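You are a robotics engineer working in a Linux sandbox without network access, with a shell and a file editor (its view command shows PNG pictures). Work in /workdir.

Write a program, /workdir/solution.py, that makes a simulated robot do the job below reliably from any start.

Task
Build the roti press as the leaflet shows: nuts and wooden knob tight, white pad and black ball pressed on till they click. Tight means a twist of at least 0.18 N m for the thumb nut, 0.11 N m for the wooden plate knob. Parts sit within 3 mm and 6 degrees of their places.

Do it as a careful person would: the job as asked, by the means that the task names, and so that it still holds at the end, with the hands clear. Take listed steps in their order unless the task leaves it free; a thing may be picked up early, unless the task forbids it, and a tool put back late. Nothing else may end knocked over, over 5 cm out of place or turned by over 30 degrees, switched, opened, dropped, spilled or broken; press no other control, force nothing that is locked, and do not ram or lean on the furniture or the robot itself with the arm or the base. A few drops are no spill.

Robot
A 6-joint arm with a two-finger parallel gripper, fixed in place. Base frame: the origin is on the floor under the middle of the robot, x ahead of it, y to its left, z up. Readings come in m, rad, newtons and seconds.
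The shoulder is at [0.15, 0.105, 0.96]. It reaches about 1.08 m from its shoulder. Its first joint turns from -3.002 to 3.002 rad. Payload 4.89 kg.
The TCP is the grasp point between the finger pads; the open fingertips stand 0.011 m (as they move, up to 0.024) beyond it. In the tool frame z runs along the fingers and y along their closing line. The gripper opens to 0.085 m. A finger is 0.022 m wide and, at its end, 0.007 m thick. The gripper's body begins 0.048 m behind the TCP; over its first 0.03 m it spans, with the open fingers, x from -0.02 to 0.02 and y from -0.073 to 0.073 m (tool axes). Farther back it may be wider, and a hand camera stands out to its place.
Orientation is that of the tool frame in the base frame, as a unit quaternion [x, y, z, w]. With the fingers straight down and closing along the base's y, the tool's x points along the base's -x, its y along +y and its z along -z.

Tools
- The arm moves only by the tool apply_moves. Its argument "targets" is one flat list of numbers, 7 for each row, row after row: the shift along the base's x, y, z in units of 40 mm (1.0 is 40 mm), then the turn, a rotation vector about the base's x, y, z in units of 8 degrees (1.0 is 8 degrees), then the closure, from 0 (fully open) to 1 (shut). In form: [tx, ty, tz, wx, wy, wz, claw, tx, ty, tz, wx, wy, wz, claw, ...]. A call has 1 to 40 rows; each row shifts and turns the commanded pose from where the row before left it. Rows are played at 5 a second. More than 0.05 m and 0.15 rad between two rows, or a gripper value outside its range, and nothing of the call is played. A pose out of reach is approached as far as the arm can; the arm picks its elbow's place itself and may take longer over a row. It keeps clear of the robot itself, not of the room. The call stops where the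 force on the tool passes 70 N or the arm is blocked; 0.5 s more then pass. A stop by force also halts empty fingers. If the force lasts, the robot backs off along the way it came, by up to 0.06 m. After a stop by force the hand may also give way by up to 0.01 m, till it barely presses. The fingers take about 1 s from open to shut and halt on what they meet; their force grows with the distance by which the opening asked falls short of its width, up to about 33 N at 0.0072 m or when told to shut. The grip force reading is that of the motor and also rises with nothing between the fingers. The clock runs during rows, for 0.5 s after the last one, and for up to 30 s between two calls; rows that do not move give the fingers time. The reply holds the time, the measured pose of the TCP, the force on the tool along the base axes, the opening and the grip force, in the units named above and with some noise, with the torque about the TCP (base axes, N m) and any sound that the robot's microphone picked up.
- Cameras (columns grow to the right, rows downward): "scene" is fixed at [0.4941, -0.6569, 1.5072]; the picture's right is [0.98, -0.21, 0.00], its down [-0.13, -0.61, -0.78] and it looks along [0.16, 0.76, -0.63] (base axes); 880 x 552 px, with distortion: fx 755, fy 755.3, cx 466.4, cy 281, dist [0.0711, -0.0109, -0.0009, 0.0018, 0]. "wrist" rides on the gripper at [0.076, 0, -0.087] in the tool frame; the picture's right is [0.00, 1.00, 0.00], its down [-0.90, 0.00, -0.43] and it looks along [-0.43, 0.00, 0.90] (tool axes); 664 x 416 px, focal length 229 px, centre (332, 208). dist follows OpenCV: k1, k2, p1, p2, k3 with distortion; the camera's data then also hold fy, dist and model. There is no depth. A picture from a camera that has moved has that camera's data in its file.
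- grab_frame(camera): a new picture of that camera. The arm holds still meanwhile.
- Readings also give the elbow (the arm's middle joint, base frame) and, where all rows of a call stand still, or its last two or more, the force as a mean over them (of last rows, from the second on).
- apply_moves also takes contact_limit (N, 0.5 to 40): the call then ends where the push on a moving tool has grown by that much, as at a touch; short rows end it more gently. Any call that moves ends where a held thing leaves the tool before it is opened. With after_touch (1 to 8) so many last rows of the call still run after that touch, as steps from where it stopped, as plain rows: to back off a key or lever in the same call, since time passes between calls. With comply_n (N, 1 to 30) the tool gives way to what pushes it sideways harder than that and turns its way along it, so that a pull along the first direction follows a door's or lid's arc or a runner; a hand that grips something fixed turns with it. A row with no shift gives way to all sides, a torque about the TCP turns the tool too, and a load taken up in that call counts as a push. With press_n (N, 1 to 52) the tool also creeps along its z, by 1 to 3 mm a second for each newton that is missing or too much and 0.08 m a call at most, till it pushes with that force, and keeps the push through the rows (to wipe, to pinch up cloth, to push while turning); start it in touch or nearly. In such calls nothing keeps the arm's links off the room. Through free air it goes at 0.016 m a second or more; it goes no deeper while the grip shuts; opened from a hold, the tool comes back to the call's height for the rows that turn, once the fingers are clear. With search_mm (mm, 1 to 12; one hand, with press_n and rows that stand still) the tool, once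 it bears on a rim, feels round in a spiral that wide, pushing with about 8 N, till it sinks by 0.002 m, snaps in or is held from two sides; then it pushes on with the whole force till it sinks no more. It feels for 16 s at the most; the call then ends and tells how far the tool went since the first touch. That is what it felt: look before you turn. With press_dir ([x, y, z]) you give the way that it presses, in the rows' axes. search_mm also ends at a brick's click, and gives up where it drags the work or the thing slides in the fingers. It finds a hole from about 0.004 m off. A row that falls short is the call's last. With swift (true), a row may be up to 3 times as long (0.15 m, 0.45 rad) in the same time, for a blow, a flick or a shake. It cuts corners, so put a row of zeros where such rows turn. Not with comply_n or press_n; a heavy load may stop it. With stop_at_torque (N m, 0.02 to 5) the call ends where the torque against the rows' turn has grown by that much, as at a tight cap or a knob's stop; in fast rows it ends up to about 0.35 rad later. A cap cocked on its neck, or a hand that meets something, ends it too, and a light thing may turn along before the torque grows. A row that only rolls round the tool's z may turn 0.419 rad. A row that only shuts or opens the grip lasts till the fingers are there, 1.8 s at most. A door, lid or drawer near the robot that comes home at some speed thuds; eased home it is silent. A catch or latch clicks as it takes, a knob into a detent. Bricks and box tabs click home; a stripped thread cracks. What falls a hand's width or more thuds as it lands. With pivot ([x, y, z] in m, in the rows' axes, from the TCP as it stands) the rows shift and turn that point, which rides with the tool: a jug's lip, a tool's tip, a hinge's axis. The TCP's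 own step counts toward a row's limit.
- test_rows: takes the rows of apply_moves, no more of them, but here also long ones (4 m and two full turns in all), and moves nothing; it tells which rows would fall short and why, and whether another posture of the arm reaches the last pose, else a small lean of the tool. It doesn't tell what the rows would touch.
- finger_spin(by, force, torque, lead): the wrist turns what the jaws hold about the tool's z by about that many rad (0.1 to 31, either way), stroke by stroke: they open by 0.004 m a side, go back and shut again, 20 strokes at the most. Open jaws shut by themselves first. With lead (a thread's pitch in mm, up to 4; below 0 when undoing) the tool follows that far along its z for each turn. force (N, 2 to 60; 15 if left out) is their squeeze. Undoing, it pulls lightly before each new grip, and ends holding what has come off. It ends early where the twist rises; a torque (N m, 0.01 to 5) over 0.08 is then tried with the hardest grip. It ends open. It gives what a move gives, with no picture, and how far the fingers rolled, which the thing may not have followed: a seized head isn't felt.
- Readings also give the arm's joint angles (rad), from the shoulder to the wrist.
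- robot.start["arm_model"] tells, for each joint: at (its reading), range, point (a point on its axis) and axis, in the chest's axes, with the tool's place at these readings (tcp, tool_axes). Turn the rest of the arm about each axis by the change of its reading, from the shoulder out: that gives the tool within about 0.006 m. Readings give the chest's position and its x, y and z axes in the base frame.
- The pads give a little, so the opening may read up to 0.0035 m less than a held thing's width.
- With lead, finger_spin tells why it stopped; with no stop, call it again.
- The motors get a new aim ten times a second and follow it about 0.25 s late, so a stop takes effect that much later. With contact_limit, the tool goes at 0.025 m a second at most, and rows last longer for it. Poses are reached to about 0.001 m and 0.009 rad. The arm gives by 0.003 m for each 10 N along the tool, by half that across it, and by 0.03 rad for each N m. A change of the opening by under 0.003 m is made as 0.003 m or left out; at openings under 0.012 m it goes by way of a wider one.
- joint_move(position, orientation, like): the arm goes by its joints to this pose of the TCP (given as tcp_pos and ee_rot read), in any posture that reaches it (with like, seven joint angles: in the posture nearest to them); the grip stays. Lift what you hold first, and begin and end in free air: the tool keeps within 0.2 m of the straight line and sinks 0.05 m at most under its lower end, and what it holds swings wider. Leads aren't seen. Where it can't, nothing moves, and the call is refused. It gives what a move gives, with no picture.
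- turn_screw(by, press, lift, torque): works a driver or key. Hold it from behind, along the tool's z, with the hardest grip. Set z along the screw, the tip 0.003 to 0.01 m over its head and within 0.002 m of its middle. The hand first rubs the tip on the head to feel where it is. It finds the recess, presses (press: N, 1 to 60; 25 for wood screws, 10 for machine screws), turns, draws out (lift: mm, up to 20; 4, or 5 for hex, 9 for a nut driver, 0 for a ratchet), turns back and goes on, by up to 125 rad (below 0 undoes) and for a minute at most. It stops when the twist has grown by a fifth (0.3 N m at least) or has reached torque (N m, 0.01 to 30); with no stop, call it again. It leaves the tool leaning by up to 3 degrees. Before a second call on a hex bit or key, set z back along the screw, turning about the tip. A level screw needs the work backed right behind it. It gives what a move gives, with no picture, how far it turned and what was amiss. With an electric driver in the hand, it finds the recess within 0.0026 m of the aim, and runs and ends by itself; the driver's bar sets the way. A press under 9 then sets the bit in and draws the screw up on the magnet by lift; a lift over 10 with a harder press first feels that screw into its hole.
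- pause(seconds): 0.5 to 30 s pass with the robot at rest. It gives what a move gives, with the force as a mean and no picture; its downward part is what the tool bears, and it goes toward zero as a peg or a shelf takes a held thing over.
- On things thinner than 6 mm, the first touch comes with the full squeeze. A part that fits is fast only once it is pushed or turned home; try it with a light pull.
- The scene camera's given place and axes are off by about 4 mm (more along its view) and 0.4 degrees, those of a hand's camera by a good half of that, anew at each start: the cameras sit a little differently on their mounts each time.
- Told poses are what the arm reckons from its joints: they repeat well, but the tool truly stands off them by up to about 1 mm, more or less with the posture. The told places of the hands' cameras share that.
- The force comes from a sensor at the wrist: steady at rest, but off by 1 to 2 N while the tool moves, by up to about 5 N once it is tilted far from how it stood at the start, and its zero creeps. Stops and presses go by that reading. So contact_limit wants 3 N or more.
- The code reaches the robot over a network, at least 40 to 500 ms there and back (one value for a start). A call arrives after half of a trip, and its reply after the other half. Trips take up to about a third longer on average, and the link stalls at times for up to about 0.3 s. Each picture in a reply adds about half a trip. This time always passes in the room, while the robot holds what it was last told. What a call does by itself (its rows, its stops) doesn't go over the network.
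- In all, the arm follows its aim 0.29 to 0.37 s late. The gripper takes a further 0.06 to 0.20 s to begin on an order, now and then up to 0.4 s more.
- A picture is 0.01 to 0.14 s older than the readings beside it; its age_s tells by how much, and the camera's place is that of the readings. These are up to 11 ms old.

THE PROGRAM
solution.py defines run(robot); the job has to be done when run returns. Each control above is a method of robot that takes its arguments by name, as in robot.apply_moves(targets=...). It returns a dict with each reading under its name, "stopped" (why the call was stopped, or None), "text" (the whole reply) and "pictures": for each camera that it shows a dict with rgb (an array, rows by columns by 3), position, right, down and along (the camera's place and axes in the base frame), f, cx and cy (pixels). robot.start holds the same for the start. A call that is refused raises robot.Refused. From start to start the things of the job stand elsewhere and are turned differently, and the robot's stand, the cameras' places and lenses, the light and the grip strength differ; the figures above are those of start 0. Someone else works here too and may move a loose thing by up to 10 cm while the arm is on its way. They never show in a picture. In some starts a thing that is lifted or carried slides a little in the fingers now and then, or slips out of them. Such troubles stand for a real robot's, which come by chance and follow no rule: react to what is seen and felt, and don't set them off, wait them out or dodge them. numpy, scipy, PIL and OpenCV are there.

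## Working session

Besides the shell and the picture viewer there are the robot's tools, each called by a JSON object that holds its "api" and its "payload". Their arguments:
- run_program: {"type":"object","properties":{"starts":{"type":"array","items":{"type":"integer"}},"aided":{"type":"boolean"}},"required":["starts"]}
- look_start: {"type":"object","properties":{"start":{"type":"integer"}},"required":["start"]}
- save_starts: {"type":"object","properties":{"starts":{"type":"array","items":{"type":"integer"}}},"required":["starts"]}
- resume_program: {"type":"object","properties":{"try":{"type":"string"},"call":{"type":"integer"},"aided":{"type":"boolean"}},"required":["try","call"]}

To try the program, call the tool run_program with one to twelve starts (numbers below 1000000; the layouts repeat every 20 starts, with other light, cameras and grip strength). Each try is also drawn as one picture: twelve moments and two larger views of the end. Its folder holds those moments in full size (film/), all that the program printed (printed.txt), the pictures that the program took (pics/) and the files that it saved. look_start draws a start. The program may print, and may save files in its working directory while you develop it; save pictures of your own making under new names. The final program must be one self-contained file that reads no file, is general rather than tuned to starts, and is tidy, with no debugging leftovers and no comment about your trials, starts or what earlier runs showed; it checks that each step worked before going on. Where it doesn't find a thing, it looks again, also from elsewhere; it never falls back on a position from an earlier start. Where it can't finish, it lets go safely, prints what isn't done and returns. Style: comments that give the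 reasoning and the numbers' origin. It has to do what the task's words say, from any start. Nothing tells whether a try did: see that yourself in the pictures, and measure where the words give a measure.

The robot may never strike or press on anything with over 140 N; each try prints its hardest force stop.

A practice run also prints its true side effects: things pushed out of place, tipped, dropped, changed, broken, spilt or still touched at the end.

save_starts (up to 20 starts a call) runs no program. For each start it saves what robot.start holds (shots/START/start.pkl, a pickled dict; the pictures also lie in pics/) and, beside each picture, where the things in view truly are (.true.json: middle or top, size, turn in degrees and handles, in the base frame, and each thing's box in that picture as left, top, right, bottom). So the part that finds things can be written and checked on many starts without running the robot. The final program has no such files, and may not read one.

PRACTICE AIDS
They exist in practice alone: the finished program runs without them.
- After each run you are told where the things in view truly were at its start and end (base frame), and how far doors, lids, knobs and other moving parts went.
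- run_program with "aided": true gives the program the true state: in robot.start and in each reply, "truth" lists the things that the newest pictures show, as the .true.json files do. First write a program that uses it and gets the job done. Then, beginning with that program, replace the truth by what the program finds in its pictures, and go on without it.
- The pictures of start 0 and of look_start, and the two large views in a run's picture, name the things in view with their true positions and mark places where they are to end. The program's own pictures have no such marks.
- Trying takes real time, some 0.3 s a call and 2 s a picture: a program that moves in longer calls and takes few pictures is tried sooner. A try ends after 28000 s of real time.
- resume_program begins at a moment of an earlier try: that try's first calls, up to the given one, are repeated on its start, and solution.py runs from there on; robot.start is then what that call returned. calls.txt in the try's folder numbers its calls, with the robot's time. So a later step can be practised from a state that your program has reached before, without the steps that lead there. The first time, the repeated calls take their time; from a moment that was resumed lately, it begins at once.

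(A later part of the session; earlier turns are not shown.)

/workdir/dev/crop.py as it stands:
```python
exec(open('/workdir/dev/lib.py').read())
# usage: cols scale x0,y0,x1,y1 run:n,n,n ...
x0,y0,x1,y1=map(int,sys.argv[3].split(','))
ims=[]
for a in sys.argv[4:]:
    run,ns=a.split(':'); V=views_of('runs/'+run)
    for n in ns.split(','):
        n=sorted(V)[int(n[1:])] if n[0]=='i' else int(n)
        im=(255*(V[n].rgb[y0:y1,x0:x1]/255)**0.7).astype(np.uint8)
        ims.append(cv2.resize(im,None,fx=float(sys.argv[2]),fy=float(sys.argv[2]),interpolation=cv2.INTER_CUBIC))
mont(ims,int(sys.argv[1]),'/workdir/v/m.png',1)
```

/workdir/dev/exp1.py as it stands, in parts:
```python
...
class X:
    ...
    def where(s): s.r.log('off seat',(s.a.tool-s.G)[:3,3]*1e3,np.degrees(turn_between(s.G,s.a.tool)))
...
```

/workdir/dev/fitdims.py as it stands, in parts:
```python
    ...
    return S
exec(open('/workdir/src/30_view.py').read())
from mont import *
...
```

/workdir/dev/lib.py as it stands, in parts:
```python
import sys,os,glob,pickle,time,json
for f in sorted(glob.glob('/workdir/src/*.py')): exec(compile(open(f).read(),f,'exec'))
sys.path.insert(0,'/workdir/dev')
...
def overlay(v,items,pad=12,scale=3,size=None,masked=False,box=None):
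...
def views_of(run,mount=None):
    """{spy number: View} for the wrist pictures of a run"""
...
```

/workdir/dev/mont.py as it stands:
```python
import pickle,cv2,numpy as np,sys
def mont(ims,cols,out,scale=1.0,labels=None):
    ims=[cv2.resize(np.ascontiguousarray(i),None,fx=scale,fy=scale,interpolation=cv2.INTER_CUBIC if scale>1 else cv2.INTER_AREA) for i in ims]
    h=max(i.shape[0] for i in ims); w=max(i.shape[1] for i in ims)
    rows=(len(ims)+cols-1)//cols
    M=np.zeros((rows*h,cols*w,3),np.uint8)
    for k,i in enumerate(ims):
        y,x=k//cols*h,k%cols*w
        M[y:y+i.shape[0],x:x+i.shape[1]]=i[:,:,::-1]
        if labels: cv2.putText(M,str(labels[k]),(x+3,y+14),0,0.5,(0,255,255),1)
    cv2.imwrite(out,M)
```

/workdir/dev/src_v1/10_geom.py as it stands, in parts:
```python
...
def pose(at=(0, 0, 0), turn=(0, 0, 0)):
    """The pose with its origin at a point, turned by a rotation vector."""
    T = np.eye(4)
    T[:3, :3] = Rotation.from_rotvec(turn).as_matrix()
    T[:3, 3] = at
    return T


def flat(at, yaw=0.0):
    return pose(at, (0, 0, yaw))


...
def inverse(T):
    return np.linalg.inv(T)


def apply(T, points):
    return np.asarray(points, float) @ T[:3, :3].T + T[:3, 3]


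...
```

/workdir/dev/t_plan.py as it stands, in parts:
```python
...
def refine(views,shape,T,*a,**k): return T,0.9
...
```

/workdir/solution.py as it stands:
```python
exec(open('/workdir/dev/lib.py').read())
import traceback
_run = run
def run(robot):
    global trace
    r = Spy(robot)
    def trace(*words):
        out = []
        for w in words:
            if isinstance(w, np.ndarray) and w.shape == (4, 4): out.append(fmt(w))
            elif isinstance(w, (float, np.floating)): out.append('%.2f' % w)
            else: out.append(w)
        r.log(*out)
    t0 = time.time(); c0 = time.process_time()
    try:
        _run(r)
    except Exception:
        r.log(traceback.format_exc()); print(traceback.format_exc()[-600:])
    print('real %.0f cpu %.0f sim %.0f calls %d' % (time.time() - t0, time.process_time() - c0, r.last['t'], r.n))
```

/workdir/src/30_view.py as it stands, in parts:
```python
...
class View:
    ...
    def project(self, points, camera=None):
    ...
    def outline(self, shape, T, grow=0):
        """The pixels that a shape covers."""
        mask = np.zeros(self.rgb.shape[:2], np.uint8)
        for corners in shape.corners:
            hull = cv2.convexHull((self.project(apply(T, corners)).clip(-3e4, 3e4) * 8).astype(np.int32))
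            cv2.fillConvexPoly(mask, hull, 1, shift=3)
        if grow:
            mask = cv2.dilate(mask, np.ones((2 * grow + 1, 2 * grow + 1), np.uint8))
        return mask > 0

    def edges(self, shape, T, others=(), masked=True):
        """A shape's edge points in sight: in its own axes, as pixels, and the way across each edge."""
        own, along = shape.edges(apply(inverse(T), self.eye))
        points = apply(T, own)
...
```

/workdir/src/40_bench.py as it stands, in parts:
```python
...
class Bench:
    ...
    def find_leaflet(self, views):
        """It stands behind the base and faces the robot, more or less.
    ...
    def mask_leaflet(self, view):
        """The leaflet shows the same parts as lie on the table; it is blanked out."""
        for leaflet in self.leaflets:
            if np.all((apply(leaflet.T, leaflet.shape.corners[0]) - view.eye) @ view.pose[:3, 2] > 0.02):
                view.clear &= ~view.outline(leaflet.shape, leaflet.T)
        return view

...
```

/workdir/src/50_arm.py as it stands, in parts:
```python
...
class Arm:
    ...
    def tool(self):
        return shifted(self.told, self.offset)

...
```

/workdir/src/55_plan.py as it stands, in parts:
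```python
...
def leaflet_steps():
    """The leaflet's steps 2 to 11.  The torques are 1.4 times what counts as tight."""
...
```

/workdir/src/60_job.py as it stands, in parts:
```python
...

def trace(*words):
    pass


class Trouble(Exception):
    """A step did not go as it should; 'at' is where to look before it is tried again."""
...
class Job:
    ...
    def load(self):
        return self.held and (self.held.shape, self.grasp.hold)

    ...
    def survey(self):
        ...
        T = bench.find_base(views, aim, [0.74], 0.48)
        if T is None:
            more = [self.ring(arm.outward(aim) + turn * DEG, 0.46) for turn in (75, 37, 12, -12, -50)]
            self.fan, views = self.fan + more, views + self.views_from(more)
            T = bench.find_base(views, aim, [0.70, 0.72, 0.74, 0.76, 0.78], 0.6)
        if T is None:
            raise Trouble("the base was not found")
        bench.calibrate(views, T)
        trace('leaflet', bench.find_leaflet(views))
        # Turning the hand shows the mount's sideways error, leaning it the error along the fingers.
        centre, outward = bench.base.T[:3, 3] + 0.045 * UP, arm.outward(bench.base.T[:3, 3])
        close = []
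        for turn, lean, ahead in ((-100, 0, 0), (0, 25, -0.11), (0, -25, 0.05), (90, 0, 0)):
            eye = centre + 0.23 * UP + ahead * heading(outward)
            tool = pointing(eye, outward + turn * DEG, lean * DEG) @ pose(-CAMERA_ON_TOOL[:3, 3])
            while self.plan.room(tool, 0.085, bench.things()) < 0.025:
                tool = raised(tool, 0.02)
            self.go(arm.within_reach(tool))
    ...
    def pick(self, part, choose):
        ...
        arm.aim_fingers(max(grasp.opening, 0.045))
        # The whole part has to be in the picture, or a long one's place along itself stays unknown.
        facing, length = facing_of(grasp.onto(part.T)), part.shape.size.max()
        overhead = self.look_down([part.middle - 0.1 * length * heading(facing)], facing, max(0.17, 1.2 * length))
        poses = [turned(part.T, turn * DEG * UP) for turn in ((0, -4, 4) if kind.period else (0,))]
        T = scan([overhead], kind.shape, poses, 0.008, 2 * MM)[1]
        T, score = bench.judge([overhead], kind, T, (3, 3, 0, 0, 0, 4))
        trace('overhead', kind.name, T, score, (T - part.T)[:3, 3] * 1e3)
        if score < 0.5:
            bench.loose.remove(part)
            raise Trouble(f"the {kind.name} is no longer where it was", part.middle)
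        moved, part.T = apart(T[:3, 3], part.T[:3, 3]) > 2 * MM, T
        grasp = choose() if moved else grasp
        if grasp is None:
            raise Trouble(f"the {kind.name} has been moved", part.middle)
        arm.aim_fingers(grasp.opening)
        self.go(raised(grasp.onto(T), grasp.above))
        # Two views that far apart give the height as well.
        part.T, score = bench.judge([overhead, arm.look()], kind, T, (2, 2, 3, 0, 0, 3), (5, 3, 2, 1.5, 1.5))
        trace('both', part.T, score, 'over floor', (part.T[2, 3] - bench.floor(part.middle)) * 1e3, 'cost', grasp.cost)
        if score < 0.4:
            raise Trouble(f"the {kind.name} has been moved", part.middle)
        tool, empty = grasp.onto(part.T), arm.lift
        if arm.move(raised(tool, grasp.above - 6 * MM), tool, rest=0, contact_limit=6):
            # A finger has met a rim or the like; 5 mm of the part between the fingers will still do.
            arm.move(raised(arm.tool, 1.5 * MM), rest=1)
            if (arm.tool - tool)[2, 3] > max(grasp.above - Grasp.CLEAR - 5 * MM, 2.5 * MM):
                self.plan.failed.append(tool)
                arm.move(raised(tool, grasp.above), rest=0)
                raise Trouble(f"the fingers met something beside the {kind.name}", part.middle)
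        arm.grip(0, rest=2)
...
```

View /workdir/v/m.png

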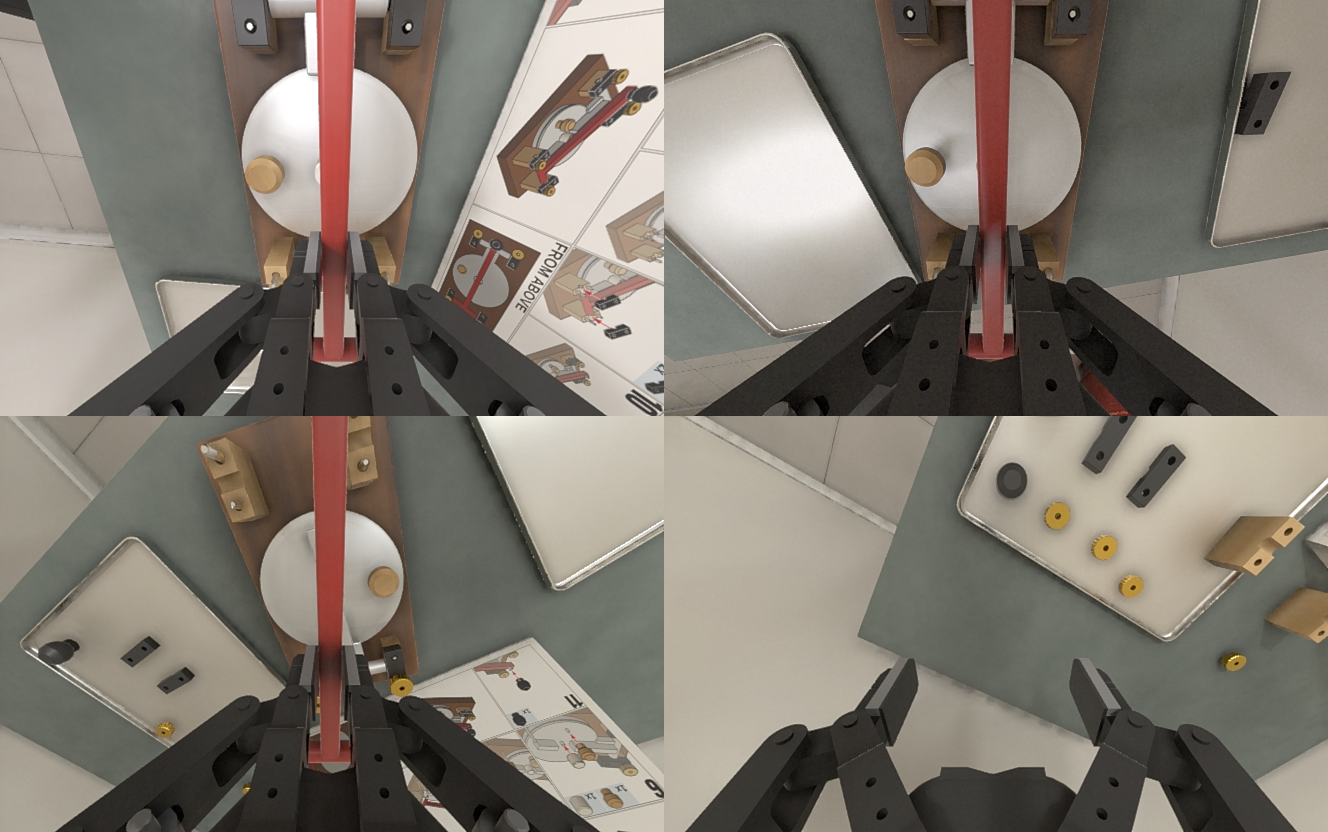

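```bash
cd /workdir && python3 - <<'E'
p='src/30_view.py'; s=open(p).read()
s=s.replace("""        for corners in shape.corners:
            hull = cv2.convexHull((self.project(apply(T, corners)).clip(-3e4, 3e4) * 8).astype(np.int32))
            cv2.fillConvexPoly(mask, hull, 1, shift=3)
""","""        for corners in shape.corners:
            points = apply(T, corners)
            depth = (points - self.eye) @ self.pose[:3, 2] - 0.01
            # What lies behind the camera is cut off, 0.01 m before the lens.
            front, back = np.nonzero(np.outer(depth > 0, depth <= 0))
            cuts = points[front] + (points[back] - points[front]) * (depth[front] / (depth[front] - depth[back]))[:, None]
            points = np.vstack([points[depth > 0], cuts])
            if len(points):
                cv2.fillConvexPoly(mask, cv2.convexHull((self.project(points) * 8).astype(np.int32)), 1, shift=3)
""")
open(p,'w').write(s)
p='src/40_bench.py'; s=open(p).read()
s=s.replace("""            if np.all((apply(leaflet.T, leaflet.shape.corners[0]) - view.eye) @ view.pose[:3, 2] > 0.02):
                view.clear &= ~view.outline(leaflet.shape, leaflet.T)
""","""            view.clear &= ~view.outline(leaflet.shape, leaflet.T)
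""")
open(p,'w').write(s)
E
f(){ grep -v '^#' runs/014_start$1/trace.txt | grep -B$3 -A$4 -m$5 "$2" | cut -c1-150; echo; }; f 7 'TROUBLE the cap' 4 10 1; f 10 'TROUBLE' 2 5 2; f 14 'TROUBLE the upper' 7 14 1; grep -v '^#' runs/014_start10/trace.txt | tail -14
```

```text
    placed [0.55 0.2  0.  ] 0.30 0.89
    === step 3 cap
    overhead cap [663.9 -123.7 744.2 | 137.7 t0.0] 0.87 [0.56 0.37 0.  ]
    both [663.9 -123.7 745.5 | 137.8 t0.0] 0.31 over floor 1.21 cost 0.16
    TROUBLE the cap has been moved
    === step 3 cap
    stock lever:0.70 missing []
    overhead cap [642.2 -145.4 744.3 | 140.6 t0.0] 0.94 [ 0.17 -0.25  0.  ]
    both [642.2 -145.4 745.0 | 140.5 t0.0] 0.93 over floor 0.75 cost 0.18
    gripped [ 0.17 -0.27  0.  ] 0.87 hold [ 0.33  0.33 23.58] seen [-0.    0.    0.04] 0.88
    load 0.60
    in hand [ 0.02 -0.02  0.21] 0.87 was 0.88
    carrier [-0.4 0.0 0.0 | 0.2 t0.0] 0.88
    local [ 0.01 -0.02  0.  ] 0.91
    touch [ 0.22 -0.04  0.95]

    === step 13 cap
    overhead cap [645.9 -25.9 744.7 | 140.2 t0.0] 0.01 [-8.62  3.62  0.  ]
    TROUBLE the cap is no longer where it was
    === step 13 cap
    stock missing []
    overhead cap [625.0 -34.5 743.8 | 140.3 t0.0] 0.95 [-0.62  0.02  0.  ]
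    both [625.0 -34.6 743.6 | 140.3 t0.0] 0.94 over floor -0.28 cost 0.14
    gripped [-0.42 -0.01  0.  ] 0.82 hold [ 0.3   0.51 24.06] seen [-0.   -0.    0.02] 0.81
--
    === step 16 black ball
    overhead black ball [623.3 -172.1 743.6 | 0.0 t0.0] 0.50 [ 0.45 -0.12  0.  ]
    TROUBLE the black ball is no longer where it was
    === step 16 black ball
    stock missing []
    overhead black ball [622.7 -172.0 742.2 | 0.0 t0.0] 0.62 [-0.19  0.32  0.  ]
    both [622.9 -172.0 742.3 | 0.0 t0.0] 0.69 over floor -1.57 cost 0.06
    gripped [0.69 0.38 0.  ] 0.80 hold [-0.5   0.51 38.53] seen [-0.   -0.    0.15] 0.81

    overhead upper plate [190.8 506.5 743.2 | -146.9 t0.0] 0.83 [-0.35 -0.69  0.  ]
    both [190.8 506.5 743.4 | -146.9 t0.0] 0.79 over floor -0.81 cost 0.02
    gripped [0.24 0.44 0.  ] 0.68 hold [30.21  0.05 34.96] seen [0.03 0.01 0.36] 0.73
    load 5.90
    in hand [-0.02 -0.    7.52] 0.33 was 0.73
    set down upper plate [462.6 682.2 740.2 | -60.9 t0.0]
    touch [ 0.45 -0.27  6.26]
    TROUBLE the upper plate has shifted in the fingers
    === step 2 upper plate
    stock lever:0.77 upper plate:0.78 missing []
    overhead upper plate [463.4 681.5 739.3 | -60.3 t0.0] 0.87 [0.09 0.14 0.  ]
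    both [463.4 681.3 739.7 | -60.3 t0.0] 0.81 over floor -0.55 cost 0.14
    gripped [-0.14  0.11  0.  ] 0.72 hold [30.17  0.19 35.04] seen [ 0.03 -0.01  0.26] 0.76
    load 6.30
    in hand [-0.01 -0.   -0.05] 0.65 was 0.76
    carrier [0.4 -0.1 0.0 | -0.1 t0.0] 0.85
    touch [-0.62 -0.05 -0.76]
    placed [-0.37 -0.28  0.  ] -0.46 0.91
    === step 3 cap
    overhead cap [479.5 134.6 740.3 | 14.1 t0.0] 0.72 [0.08 0.09 0.  ]
    both [479.6 134.7 739.7 | 13.7 t0.0] 0.78 over floor -0.50 cost 0.18
    gripped [ 0.25 -0.23  0.  ] 0.94 hold [-0.18 -0.02 23.33] seen [-0. -0.  0.] 0.94

    gripped [0.69 0.38 0.  ] 0.80 hold [-0.5   0.51 38.53] seen [-0.   -0.    0.15] 0.81
    load 0.60
    in hand [-0.01  0.02  0.21] 0.75 was 0.81
    rolled [ 0.38  2.25 -0.02] 0.83
    carrier [0.1 0.3 73.0 | -0.2 t0.0] 0.84
    local [-0.01  0.03  0.  ] 0.81
    touch [-0.24  0.    7.15]
    in hand [ 0.    0.   -0.04] 0.79 was 0.81
    rolled [-0.77 -0.3   0.  ] 0.83
    search [ 1.03 -0.22 -0.45]
    on top [ 0.64 -0.7  -0.21]
    pressed 14 [ 0.44 -0.4  -0.91]
    pressed 24 [ 0.74 -0.6  -1.81]
    placed [ 0.02 -0.06  0.  ] -0.00 0.66
```

```bash
cd /workdir && python3 - <<'E'
p='src/60_job.py'; s=open(p).read()
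s=s.replace("""        if score < 0.5:
            bench.loose.remove(part)
            raise Trouble(f"the {kind.name} is no""","""        if score < 0.4:
            bench.loose.remove(part)
            raise Trouble(f"the {kind.name} is no""")
open(p,'w').write(s)
E
cat > dev/build.py <<'E'
import glob,re
text=open('/workdir/dev/doc.txt').read()+''.join(open(f).read() for f in sorted(glob.glob('/workdir/src/*.py')))
text=text.replace("def trace(*words):\n    pass\n\n\n","")
lines=[l for l in text.split('\n') if not l.strip().startswith('trace(') and not re.search(r'\.score = ',l)]
text='\n'.join(lines)
assert 'trace' not in text and '.score' not in text, [l for l in lines if 'trace' in l or '.score' in l]
compile(text,'solution.py','exec')
open('/workdir/dev/final.py','w').write(text)
print(len(lines),'lines; longest',max(map(len,lines)))
E
cat > dev/doc.txt <<'E'
"""Builds the roti press in the order of its leaflet."""
E
python3 - <<'E'
p='/workdir/src/60_job.py'; s=open(p).read()
s=s.replace("""        trace('leaflet', bench.find_leaflet(views))
        # Turning""","""        support = bench.find_leaflet(views)
        trace('leaflet', support)
        # Turning""")
s=s.replace("""        trace('leaflet', bench.find_leaflet(views))
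        bench.find_table""","""        bench.find_leaflet(views)
        bench.find_table""")
open(p,'w').write(s)
E
python3 dev/build.py; python3 - <<'E'
exec(open('/workdir/dev/lib.py').read())
V=views_of('/workdir/runs/014_start3'); v=V[312]
T=v.tool@pose((0,0,0.031),(0,np.pi,0))@pose((-0.02,0,0))
for TT in (T,T@pose((0.02,0,0))@flat(0,np.pi)@pose((-0.02,0,0))): print(v.outline(LEVER.shape,TT).mean())
E
```

```text
1671 lines; longest 129
0.05093330050973123
0.07683619091751621
```

{"api": "run_program", "payload": {"starts": [23,27,34,35,11,12], "aided": true}}

```text
start 23: the program ran to its end; ended at 831 s after 370 calls; force stops 0; side effects: none; picture: runs/015_start23/film.png
truly, at the start (base frame, m): roti press base middle [0.643, 0.332, 0.792], turned -38.0 degrees; upper press plate middle [0.311, 0.561, 0.757], turned -145.0 degrees; press lever middle [0.41, 0.508, 0.757], turned 35.0 degrees; low bearing block middle [0.822, 0.175, 0.754], turned -48.0 degrees; bearing cap middle [0.588, 0.191, 0.746], turned 108.0 degrees; low bearing block middle [0.87, 0.112, 0.754], turned 166.0 degrees; bearing cap middle [0.789, 0.033, 0.75], turned -44.0 degrees; tall bearing block middle [0.865, 0.219, 0.768], turned -44.0 degrees; bearing cap middle [0.742, 0.124, 0.75], turned -46.0 degrees; tall bearing block middle [0.966, 0.237, 0.764], turned 165.0 degrees; bearing cap middle [0.833, 0.076, 0.75], turned -48.0 degrees; thumb nut middle [0.844, -0.023, 0.751], turned 135.0 degrees; thumb nut middle [0.888, 0.021, 0.751], turned 135.0 degrees; thumb nut middle [0.974, 0.08, 0.751], turned -118.0 degrees; thumb nut middle [0.995, 0.124, 0.751], turned 144.0 degrees; pressure pad middle [0.69, 0.044, 0.754], turned 135.0 degrees
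truly, at the end (base frame, m): roti press base middle [0.643, 0.332, 0.792], turned -38.0 degrees; upper press plate middle [0.626, 0.345, 0.797], turned -38.0 degrees; press lever middle [0.388, 0.528, 0.757], turned 35.0 degrees; low bearing block middle [0.587, 0.44, 0.782], turned -38.0 degrees; bearing cap middle [0.588, 0.439, 0.799], turned 142.0 degrees; low bearing block middle [0.525, 0.36, 0.782], turned 142.0 degrees; bearing cap middle [0.526, 0.36, 0.799], turned -39.0 degrees; tall bearing block middle [0.759, 0.303, 0.796], turned -37.0 degrees; bearing cap middle [0.742, 0.124, 0.75], turned -46.0 degrees; tall bearing block middle [0.698, 0.225, 0.796], turned 142.0 degrees; bearing cap middle [0.833, 0.076, 0.75], turned -48.0 degrees; thumb nut middle [0.575, 0.449, 0.813], turned 165.0 degrees; thumb nut middle [0.974, 0.08, 0.751], turned -118.0 degrees; thumb nut middle [0.995, 0.124, 0.751], turned 143.0 degrees; pressure pad middle [0.643, 0.332, 0.802], turned -83.0 degrees; wooden plate knob middle [0.612, 0.293, 0.807], turned 164.0 degrees
trying again: the press is no longer where it was
trying again: the press is no longer where it was
trying again: the press is no longer where it was
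trying again: the press is no longer where it was
stopped: the press is no longer where it was
not fitted: lever, cap, cap, thumb nut, thumb nut, black ball
real 1083 cpu 33 sim 830 calls 370

start 27: the program ran to its end; ended at 767 s after 361 calls; force stops 0; side effects: none; picture: runs/015_start27/film.png
truly, at the start (base frame, m): roti press base middle [0.518, 0.128, 0.792], turned -148.0 degrees; upper press plate middle [0.247, 0.296, 0.757], turned -133.0 degrees; press lever middle [0.354, 0.265, 0.757], turned 47.0 degrees; low bearing block middle [0.751, -0.037, 0.754], turned -48.0 degrees; bearing cap middle [0.663, -0.124, 0.75], turned -42.0 degrees; low bearing block middle [0.806, -0.092, 0.754], turned -46.0 degrees; bearing cap middle [0.718, -0.18, 0.75], turned -44.0 degrees; tall bearing block middle [0.742, 0.077, 0.764], turned 59.0 degrees; bearing cap middle [0.683, -0.061, 0.75], turned -146.0 degrees; tall bearing block middle [0.894, 0.065, 0.764], turned 118.0 degrees; bearing cap middle [0.762, -0.136, 0.75], turned -48.0 degrees; thumb nut middle [0.774, -0.235, 0.751], turned 135.0 degrees; thumb nut middle [0.817, -0.191, 0.751], turned 135.0 degrees; thumb nut middle [0.941, -0.029, 0.747], turned 31.0 degrees; thumb nut middle [0.92, -0.138, 0.751], turned -107.0 degrees; pressure pad middle [0.619, -0.168, 0.754], turned 135.0 degrees
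truly, at the end (base frame, m): roti press base middle [0.518, 0.128, 0.792], turned -148.0 degrees; upper press plate middle [0.536, 0.14, 0.797], turned -148.0 degrees; press lever middle [0.447, 0.495, 0.753], turned 114.0 degrees; low bearing block middle [0.638, 0.143, 0.782], turned 32.0 degrees; bearing cap middle [0.638, 0.142, 0.799], turned -149.0 degrees; low bearing block middle [0.585, 0.228, 0.782], turned 31.0 degrees; bearing cap middle [0.586, 0.229, 0.799], turned -148.0 degrees; tall bearing block middle [0.451, 0.027, 0.796], turned 32.0 degrees; bearing cap middle [0.683, -0.061, 0.75], turned -146.0 degrees; tall bearing block middle [0.399, 0.112, 0.796], turned 32.0 degrees; bearing cap middle [0.762, -0.136, 0.75], turned -48.0 degrees; thumb nut middle [0.651, 0.151, 0.813], turned 156.0 degrees; thumb nut middle [0.599, 0.237, 0.813], turned 177.0 degrees; thumb nut middle [0.941, -0.029, 0.747], turned 31.0 degrees; thumb nut middle [0.92, -0.138, 0.751], turned -107.0 degrees; pressure pad middle [0.518, 0.129, 0.802], turned -163.0 degrees
trying again: the low block is no longer where it was
trying again: the press is no longer where it was
trying again: the press is no longer where it was
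trying again: the press is no longer where it was
trying again: the press is no longer where it was
stopped: the press is no longer where it was
not fitted: lever, cap, cap, thumb nut, thumb nut, black ball
real 1008 cpu 34 sim 767 calls 361

start 34: the program ran to its end; ended at 763 s after 351 calls; force stops 0; side effects: none; picture: runs/015_start34/film.png
truly, at the start (base frame, m): roti press base middle [0.537, 0.308, 0.792], turned -43.0 degrees; upper press plate middle [0.208, 0.519, 0.757], turned -147.0 degrees; press lever middle [0.305, 0.463, 0.757], turned 33.0 degrees; low bearing block middle [0.716, 0.14, 0.754], turned -48.0 degrees; bearing cap middle [0.479, 0.136, 0.746], turned -166.0 degrees; low bearing block middle [0.771, 0.085, 0.754], turned -46.0 degrees; bearing cap middle [0.683, -0.003, 0.75], turned -44.0 degrees; tall bearing block middle [0.934, 0.263, 0.764], turned -96.0 degrees; bearing cap middle [0.648, 0.122, 0.75], turned 39.0 degrees; tall bearing block middle [0.775, 0.154, 0.768], turned -129.0 degrees; bearing cap middle [0.727, 0.041, 0.75], turned -48.0 degrees; thumb nut middle [0.738, -0.058, 0.751], turned 135.0 degrees; thumb nut middle [0.782, -0.014, 0.751], turned 135.0 degrees; thumb nut middle [0.856, 0.009, 0.751], turned 171.0 degrees; thumb nut middle [0.985, 0.127, 0.747], turned -110.0 degrees; pressure pad middle [0.584, 0.008, 0.754], turned 135.0 degrees
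truly, at the end (base frame, m): roti press base middle [0.537, 0.308, 0.792], turned -43.0 degrees; upper press plate middle [0.521, 0.322, 0.797], turned -43.0 degrees; press lever middle [0.28, 0.479, 0.757], turned 34.0 degrees; low bearing block middle [0.491, 0.42, 0.782], turned -43.0 degrees; bearing cap middle [0.491, 0.42, 0.799], turned -43.0 degrees; low bearing block middle [0.422, 0.346, 0.782], turned -42.0 degrees; bearing cap middle [0.422, 0.346, 0.799], turned -43.0 degrees; tall bearing block middle [0.583, 0.197, 0.796], turned 137.0 degrees; bearing cap middle [0.648, 0.122, 0.75], turned 39.0 degrees; tall bearing block middle [0.651, 0.27, 0.796], turned 138.0 degrees; bearing cap middle [0.727, 0.041, 0.75], turned -48.0 degrees; thumb nut middle [0.479, 0.431, 0.813], turned 157.0 degrees; thumb nut middle [0.41, 0.357, 0.813], turned 166.0 degrees; thumb nut middle [0.856, 0.009, 0.751], turned 171.0 degrees; thumb nut middle [0.985, 0.127, 0.747], turned -110.0 degrees; pressure pad middle [0.537, 0.308, 0.802], turned 92.0 degrees
trying again: the press is no longer where it was
trying again: the press is no longer where it was
trying again: the press is no longer where it was
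trying again: the press is no longer where it was
stopped: the press is no longer where it was
not fitted: lever, cap, cap, thumb nut, thumb nut, black ball
real 1057 cpu 29 sim 763 calls 351

start 35: the program ran to its end; ended at 839 s after 359 calls; force stops 0; side effects: none; picture: runs/015_start35/film.png
truly, at the start (base frame, m): roti press base middle [0.601, 0.1, 0.792], turned -154.0 degrees; upper press plate middle [0.308, 0.326, 0.757], turned -129.0 degrees; press lever middle [0.417, 0.303, 0.757], turned 51.0 degrees; low bearing block middle [0.786, -0.001, 0.754], turned -48.0 degrees; bearing cap middle [0.699, -0.089, 0.75], turned -42.0 degrees; low bearing block middle [0.833, -0.04, 0.754], turned 57.0 degrees; bearing cap middle [0.754, -0.144, 0.75], turned -44.0 degrees; tall bearing block middle [0.995, 0.081, 0.764], turned -43.0 degrees; bearing cap middle [0.742, -0.045, 0.75], turned -46.0 degrees; tall bearing block middle [0.885, -0.013, 0.768], turned -42.0 degrees; bearing cap middle [0.798, -0.1, 0.75], turned -48.0 degrees; thumb nut middle [0.809, -0.199, 0.751], turned 135.0 degrees; thumb nut middle [0.853, -0.156, 0.751], turned 135.0 degrees; thumb nut middle [1.061, 0.017, 0.747], turned 159.0 degrees; thumb nut middle [0.907, -0.127, 0.751], turned -95.0 degrees; pressure pad middle [0.655, -0.133, 0.754], turned 135.0 degrees
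truly, at the end (base frame, m): roti press base middle [0.601, 0.1, 0.792], turned -154.0 degrees; upper press plate middle [0.62, 0.111, 0.797], turned -154.0 degrees; press lever middle [0.381, 0.306, 0.757], turned -121.0 degrees; low bearing block middle [0.722, 0.103, 0.782], turned 26.0 degrees; bearing cap middle [0.722, 0.104, 0.799], turned -154.0 degrees; low bearing block middle [0.678, 0.194, 0.782], turned 25.0 degrees; bearing cap middle [0.754, -0.144, 0.75], turned -44.0 degrees; tall bearing block middle [0.48, 0.098, 0.796], turned 25.0 degrees; bearing cap middle [0.678, 0.194, 0.799], turned -155.0 degrees; tall bearing block middle [0.524, 0.008, 0.796], turned 26.0 degrees; bearing cap middle [0.798, -0.1, 0.75], turned -48.0 degrees; thumb nut middle [0.736, 0.11, 0.813], turned 141.0 degrees; thumb nut middle [0.692, 0.2, 0.813], turned 129.0 degrees; thumb nut middle [1.061, 0.017, 0.747], turned 159.0 degrees; thumb nut middle [0.907, -0.127, 0.751], turned -95.0 degrees; pressure pad middle [0.601, 0.101, 0.802], turned -169.0 degrees
trying again: the press is no longer where it was
trying again: the press is no longer where it was
trying again: the press is no longer where it was
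trying again: the press is no longer where it was
stopped: the press is no longer where it was
not fitted: lever, cap, cap, thumb nut, thumb nut, black ball
real 1129 cpu 41 sim 838 calls 359

start 11: the program ran to its end; ended at 822 s after 367 calls; force stops 0; side effects: none; picture: runs/015_start11/film.png
truly, at the start (base frame, m): roti press base middle [0.587, 0.204, 0.792], turned -130.0 degrees; upper press plate middle [0.304, 0.478, 0.757], turned -136.0 degrees; press lever middle [0.41, 0.441, 0.757], turned 44.0 degrees; low bearing block middle [1.038, 0.164, 0.75], turned -69.0 degrees; bearing cap middle [0.699, 0.052, 0.75], turned -42.0 degrees; low bearing block middle [0.793, 0.117, 0.754], turned 128.0 degrees; bearing cap middle [0.754, -0.003, 0.75], turned -44.0 degrees; tall bearing block middle [0.83, 0.184, 0.768], turned -44.0 degrees; bearing cap middle [0.73, 0.091, 0.75], turned 159.0 degrees; tall bearing block middle [0.93, 0.117, 0.768], turned 125.0 degrees; bearing cap middle [0.798, 0.041, 0.75], turned -48.0 degrees; thumb nut middle [0.809, -0.058, 0.751], turned 135.0 degrees; thumb nut middle [0.853, -0.014, 0.751], turned 135.0 degrees; thumb nut middle [0.875, 0.042, 0.751], turned -129.0 degrees; thumb nut middle [0.952, 0.052, 0.751], turned -39.0 degrees; pressure pad middle [0.655, 0.008, 0.754], turned 135.0 degrees
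truly, at the end (base frame, m): roti press base middle [0.587, 0.205, 0.792], turned -130.0 degrees; upper press plate middle [0.6, 0.221, 0.797], turned -130.0 degrees; press lever middle [0.382, 0.451, 0.757], turned 37.0 degrees; low bearing block middle [0.619, 0.321, 0.782], turned -130.0 degrees; bearing cap middle [0.696, 0.256, 0.799], turned -131.0 degrees; low bearing block middle [0.696, 0.256, 0.782], turned -130.0 degrees; bearing cap middle [0.62, 0.321, 0.799], turned -131.0 degrees; tall bearing block middle [0.552, 0.088, 0.796], turned 50.0 degrees; bearing cap middle [0.73, 0.091, 0.75], turned 159.0 degrees; tall bearing block middle [0.478, 0.154, 0.796], turned -131.0 degrees; bearing cap middle [0.798, 0.041, 0.75], turned -48.0 degrees; thumb nut middle [0.706, 0.268, 0.813], turned 130.0 degrees; thumb nut middle [0.63, 0.333, 0.813], turned 132.0 degrees; thumb nut middle [0.875, 0.042, 0.751], turned -129.0 degrees; thumb nut middle [0.952, 0.052, 0.751], turned -39.0 degrees; pressure pad middle [0.586, 0.205, 0.802], turned -175.0 degrees
trying again: the press is no longer where it was
trying again: the press is no longer where it was
trying again: the press is no longer where it was
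trying again: the press is no longer where it was
stopped: the press is no longer where it was
not fitted: lever, cap, cap, thumb nut, thumb nut, black ball
real 1185 cpu 31 sim 822 calls 367

start 12: the program ran to its end; ended at 1187 s after 586 calls; force stops 0; side effects: none; picture: runs/015_start12/film.png
truly, at the start (base frame, m): roti press base middle [0.514, 0.193, 0.792], turned 35.0 degrees; upper press plate middle [0.223, 0.382, 0.757], turned -131.0 degrees; press lever middle [0.332, 0.355, 0.757], turned 49.0 degrees; low bearing block middle [1.039, 0.092, 0.75], turned -17.0 degrees; bearing cap middle [0.658, -0.047, 0.75], turned -41.0 degrees; low bearing block middle [0.8, -0.012, 0.754], turned -45.0 degrees; bearing cap middle [0.714, -0.101, 0.75], turned -43.0 degrees; tall bearing block middle [0.954, 0.064, 0.764], turned 96.0 degrees; bearing cap middle [0.701, -0.002, 0.75], turned -45.0 degrees; tall bearing block middle [0.785, 0.114, 0.768], turned -67.0 degrees; bearing cap middle [0.757, -0.057, 0.75], turned -47.0 degrees; thumb nut middle [0.77, -0.155, 0.751], turned 136.0 degrees; thumb nut middle [0.813, -0.111, 0.751], turned 136.0 degrees; thumb nut middle [0.856, -0.066, 0.751], turned 136.0 degrees; thumb nut middle [0.745, 0.051, 0.751], turned 44.0 degrees; pressure pad middle [0.615, -0.091, 0.754], turned 136.0 degrees
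truly, at the end (base frame, m): roti press base middle [0.514, 0.193, 0.792], turned 35.0 degrees; upper press plate middle [0.497, 0.18, 0.797], turned 35.0 degrees; press lever middle [0.507, 0.189, 0.826], turned 35.0 degrees; low bearing block middle [0.453, 0.09, 0.782], turned 35.0 degrees; low bearing block middle [0.396, 0.171, 0.782], turned 35.0 degrees; bearing cap middle [0.633, 0.215, 0.827], turned -144.0 degrees; tall bearing block middle [0.633, 0.215, 0.796], turned -145.0 degrees; bearing cap middle [0.453, 0.089, 0.799], turned -145.0 degrees; tall bearing block middle [0.576, 0.297, 0.796], turned 34.0 degrees; bearing cap middle [0.576, 0.297, 0.827], turned -145.0 degrees; thumb nut middle [0.44, 0.08, 0.813], turned 136.0 degrees; thumb nut middle [0.589, 0.306, 0.841], turned 136.0 degrees; thumb nut middle [0.646, 0.224, 0.841], turned 150.0 degrees; pressure pad middle [0.515, 0.192, 0.802], turned -159.0 degrees; wooden plate knob middle [0.544, 0.151, 0.807], turned 120.0 degrees; lever ball middle [0.414, 0.125, 0.846], turned 112.0 degrees
trying again: the cap has been moved
trying again: the black ball is not on its seat
trying again: no black ball is in sight
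trying again: no black ball is in sight
trying again: no black ball is in sight
stopped: no black ball is in sight
not fitted: black ball
real 1784 cpu 41 sim 1187 calls 586
```

```bash
cd /workdir && grep -v '^#' runs/015_start23/trace.txt | awk '/step 11 /{c=1} c' | head -9 | cut -c1-150; awk '/grab_frame/{n=$1} /TROUBLE the press/{print n; exit}' runs/015_start23/trace.txt; head -40 runs/015_start23/trace.txt | grep ' base \['; grep -v '^#' runs/015_start12/trace.txt | awk '/step 16 /{c=1} c' | head -18 | cut -c1-150;  awk '/grab_frame/{n=n" "$1} /TROUBLE the black/{print substr(n,length(n)-20); exit}' runs/015_start12/trace.txt
```

```text
    === step 11 lever
    overhead lever [415.9 513.9 744.4 | 35.3 t0.0] 0.92 [-0.15 -0.63  0.  ]
    both [416.1 513.9 744.5 | 35.3 t0.0] 0.83 over floor -0.19 cost 0.00
    gripped [-0.07  0.15  0.  ] 0.74 hold [20.14  0.1  27.43] seen [-0.    0.    0.58] 0.68
    load 1.90
    in hand [0.01 0.09 4.15] 0.90 was 0.68
    carrier [0.0 0.0 0.0 | -0.0 t0.0] 0.00
    TROUBLE the press is no longer where it was
    === step 11 lever
#332
    base [642.9 333.3 740.7 | -38.4 t0.0] 0.90 mount [-1.48 -2.02 -2.41]
    === step 16 black ball
    overhead black ball [726.6 -200.6 743.3 | 0.0 t0.0] 0.68 [-0.15  0.16  0.  ]
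    both [726.7 -200.5 743.3 | 0.0 t0.0] 0.72 over floor -1.08 cost 0.06
    gripped [0.28 0.56 0.  ] 0.79 hold [-0.62  0.36 38.29] seen [-0.    0.    0.07] 0.80
    load 0.80
    in hand [ 0.   -0.    0.19] 0.71 was 0.80
    rolled [-1.05  2.09  0.01] 0.82
    carrier [1.4 2.3 73.0 | 0.6 t0.0] 0.41
    local [-0.06 -0.23  0.  ] 0.27
    touch [-0.47  0.33  8.75]
    in hand [-0.01 -0.01 -0.15] 0.72 was 0.80
    rolled [2.05 2.01 0.01] 0.90
    search [-0.7   0.82  7.45]
    in hand [-0.01 -0.   -0.07] 0.86 was 0.80
    rolled [ 0.45 -0.32 -0.03] 0.86
    search [-0.24  2.83  7.89]
    in hand [-0.07 -0.01 -0.87] 0.67 was 0.80
    rolled [0.19 2.58 0.09] 0.80
3 #485 #487 #496 #498
```

```bash
cd /workdir && cat > dev/t_x.py <<'E'
exec(open('/workdir/dev/lib.py').read())
M=pose(np.array([-1.48,-2.02,-2.41])*MM)
v=views_of('runs/015_start23',M)[332]
B=flat((0.6429,0.3333,0.7407),-38.4*DEG)
print(len(v.edges(BASE_SHAPE,B)[0]))
steps=leaflet_steps(); fitted=[]
for s in steps[:11]:
    C=B if s.on is None else [T for k,T in fitted if k is s.on][0]
    fitted.append((s.kind,C@pose(s.at)))
hid=[(k.shape,T) for k,T in fitted]
print(len(v.edges(BASE_SHAPE,B,hid)[0]), refine([v],BASE_SHAPE,B,(2,2,0,0,0,.7),hid,(6,4,3,2,1.5))[1])
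for k,T in fitted: print(k.name,len(v.edges(BASE_SHAPE,B,[(k.shape,T)])[0]),end='; ')
ims=[overlay(v,[(BASE_SHAPE,B)],box=(0,0,664,416),scale=1,masked=True)]
for fl in (0,np.pi):
    H=pose((0.02,0,0.0274))@pose(turn=(0,np.pi,0)) if not fl else pose((-0.02,0,0.0274))@pose(turn=(np.pi,0,0))
    m=v.outline(LEVER.shape,v.tool@H,grow=3); ims.append(np.where(m[...,None],v.rgb//2+np.array([0,0,120],np.uint8),v.rgb))
mont(ims,2,'/workdir/v/m.png',1)
E
python3 dev/t_x.py
```

```text
128
0 0.0
low block 128; low block 128; upper plate 32; cap 112; cap 112; thumb nut 128; thumb nut 128; wooden knob 122; white pad 128; tall block 128; tall block 128; 
```

View /workdir/v/m.png

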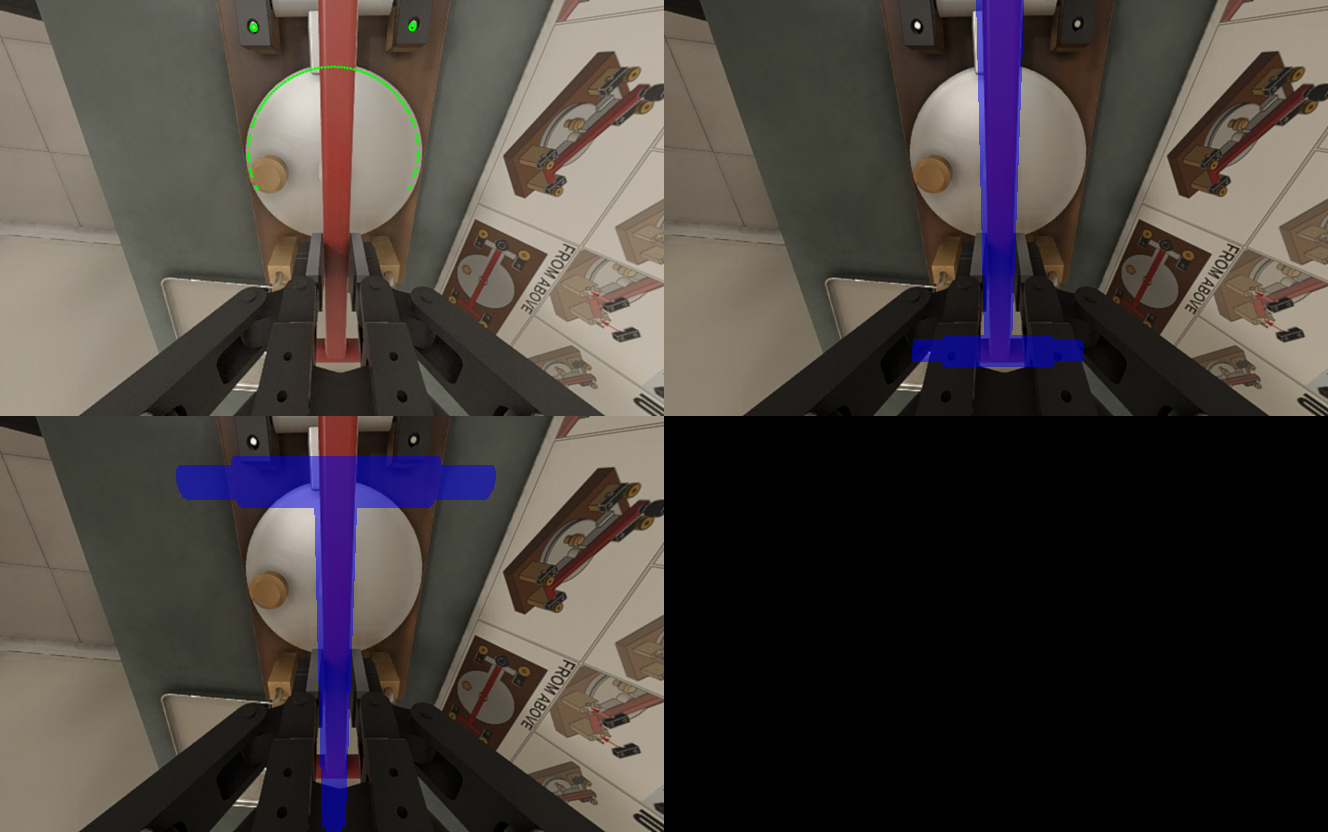

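```bash
cd /workdir && cat dev/held.py; python3 - <<'E'
exec(open('/workdir/dev/lib.py').read())
for run in ['015_start23','015_start27','015_start34','014_start7','014_start15','014_start17']:
    meta=json.load(open(f'runs/{run}/meta.json')); out=[]
    for n in sorted(meta,key=int):
        m=meta[n]
        if abs(m['opening']-0.014)<0.002 and int(n)>250:
            t=[t for t in m['truth'] if t['name']=='press lever']
            if t:
                T=pose(m['tcp'],Rotation.from_quat(m['q']).as_rotvec()); p=apply(inverse(T),t[0]['centre'])*1e3
                out.append('%.0f,%.0f,t%d'%(p[0],p[2],t[0]['tilt']))
    print(run,*out[:14])
E
python3 dev/crop.py 2 2 170,0,500,300 015_start12:$(awk '/grab_frame/{n=$1} /step 16/{c=1} c&&/carrier/{print substr(n,2); exit}' runs/015_start12/trace.txt),485,496,498
```

```text
exec(open('/workdir/dev/lib.py').read())
for run in sys.argv[1:]:
    m=json.load(open(run+'/meta.json')); tr=open(run+'/trace.txt').read().split('\n')
    tag={}
    for i,l in enumerate(tr):
        if 'grab_frame' in l: tag[l.split()[0][1:]]=tr[i+1].split()[0] if tr[i+1].startswith(' ') else ''
    prev=None; print(run)
    for n,d in m.items():
        if tag.get(n) not in ('gripped','in') or not d['truth']: continue
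        T=pose(d['tcp'],Rotation.from_quat(d['q']).as_rotvec())
        c=[(np.linalg.norm(apply(inverse(T),t['centre'])-[0,0,0.022]),t) for t in d['truth'] if 'base' not in t['name']]
        dist,t=min(c,key=lambda c:c[0])
        if dist>0.06: continue
        p=apply(inverse(T),t['centre'])*1e3; yaw=(t['yaw']-np.degrees(facing_of(T))+45)%90-45
        cur=np.r_[p,yaw,t['tilt']]
        if tag[n]=='gripped': prev=cur
        elif prev is not None and (np.abs(cur-prev)[:3].max()>1.3 or cur[4]>0): print('  ',n,t['name'],prev,'->',cur)
015_start23 28,16,t0 28,15,t0 29,15,t0 28,15,t0 28,15,t0 28,15,t0 28,15,t0 28,15,t0 27,16,t0 28,16,t0 28,15,t0 29,15,t0 28,15,t0 28,15,t0
015_start27 30,14,t0 30,14,t0 29,14,t0 30,15,t0 30,14,t0 30,14,t0 30,14,t0 30,14,t0 30,14,t0 30,14,t0 30,14,t0 30,14,t0 30,15,t0 30,14,t0
015_start34 29,14,t0 29,13,t0 29,14,t0 29,14,t0 29,14,t0 29,14,t0 29,13,t0 30,14,t0 29,14,t0 29,14,t0 30,13,t0 29,14,t0 29,14,t1 30,13,t0
014_start7 30,14,t0 30,15,t0 29,14,t0 30,15,t0 30,15,t0 30,14,t0 30,14,t0 30,15,t0 30,14,t0 29,14,t0 30,15,t0 30,15,t0 30,15,t0 29,14,t0
014_start15 29,14,t0 28,13,t0 29,14,t0 29,14,t0 29,14,t0 28,17,t0 28,17,t0 29,17,t0 28,17,t0 28,17,t0 29,17,t0 29,17,t0 28,17,t0 29,22,t1
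014_start17 29,14,t0 29,15,t0 30,14,t0 30,14,t0 29,14,t0 30,14,t1 29,15,t0 30,14,t0 30,14,t0 29,14,t0 29,14,t0 29,14,t0 29,14,t0 30,15,t0
```

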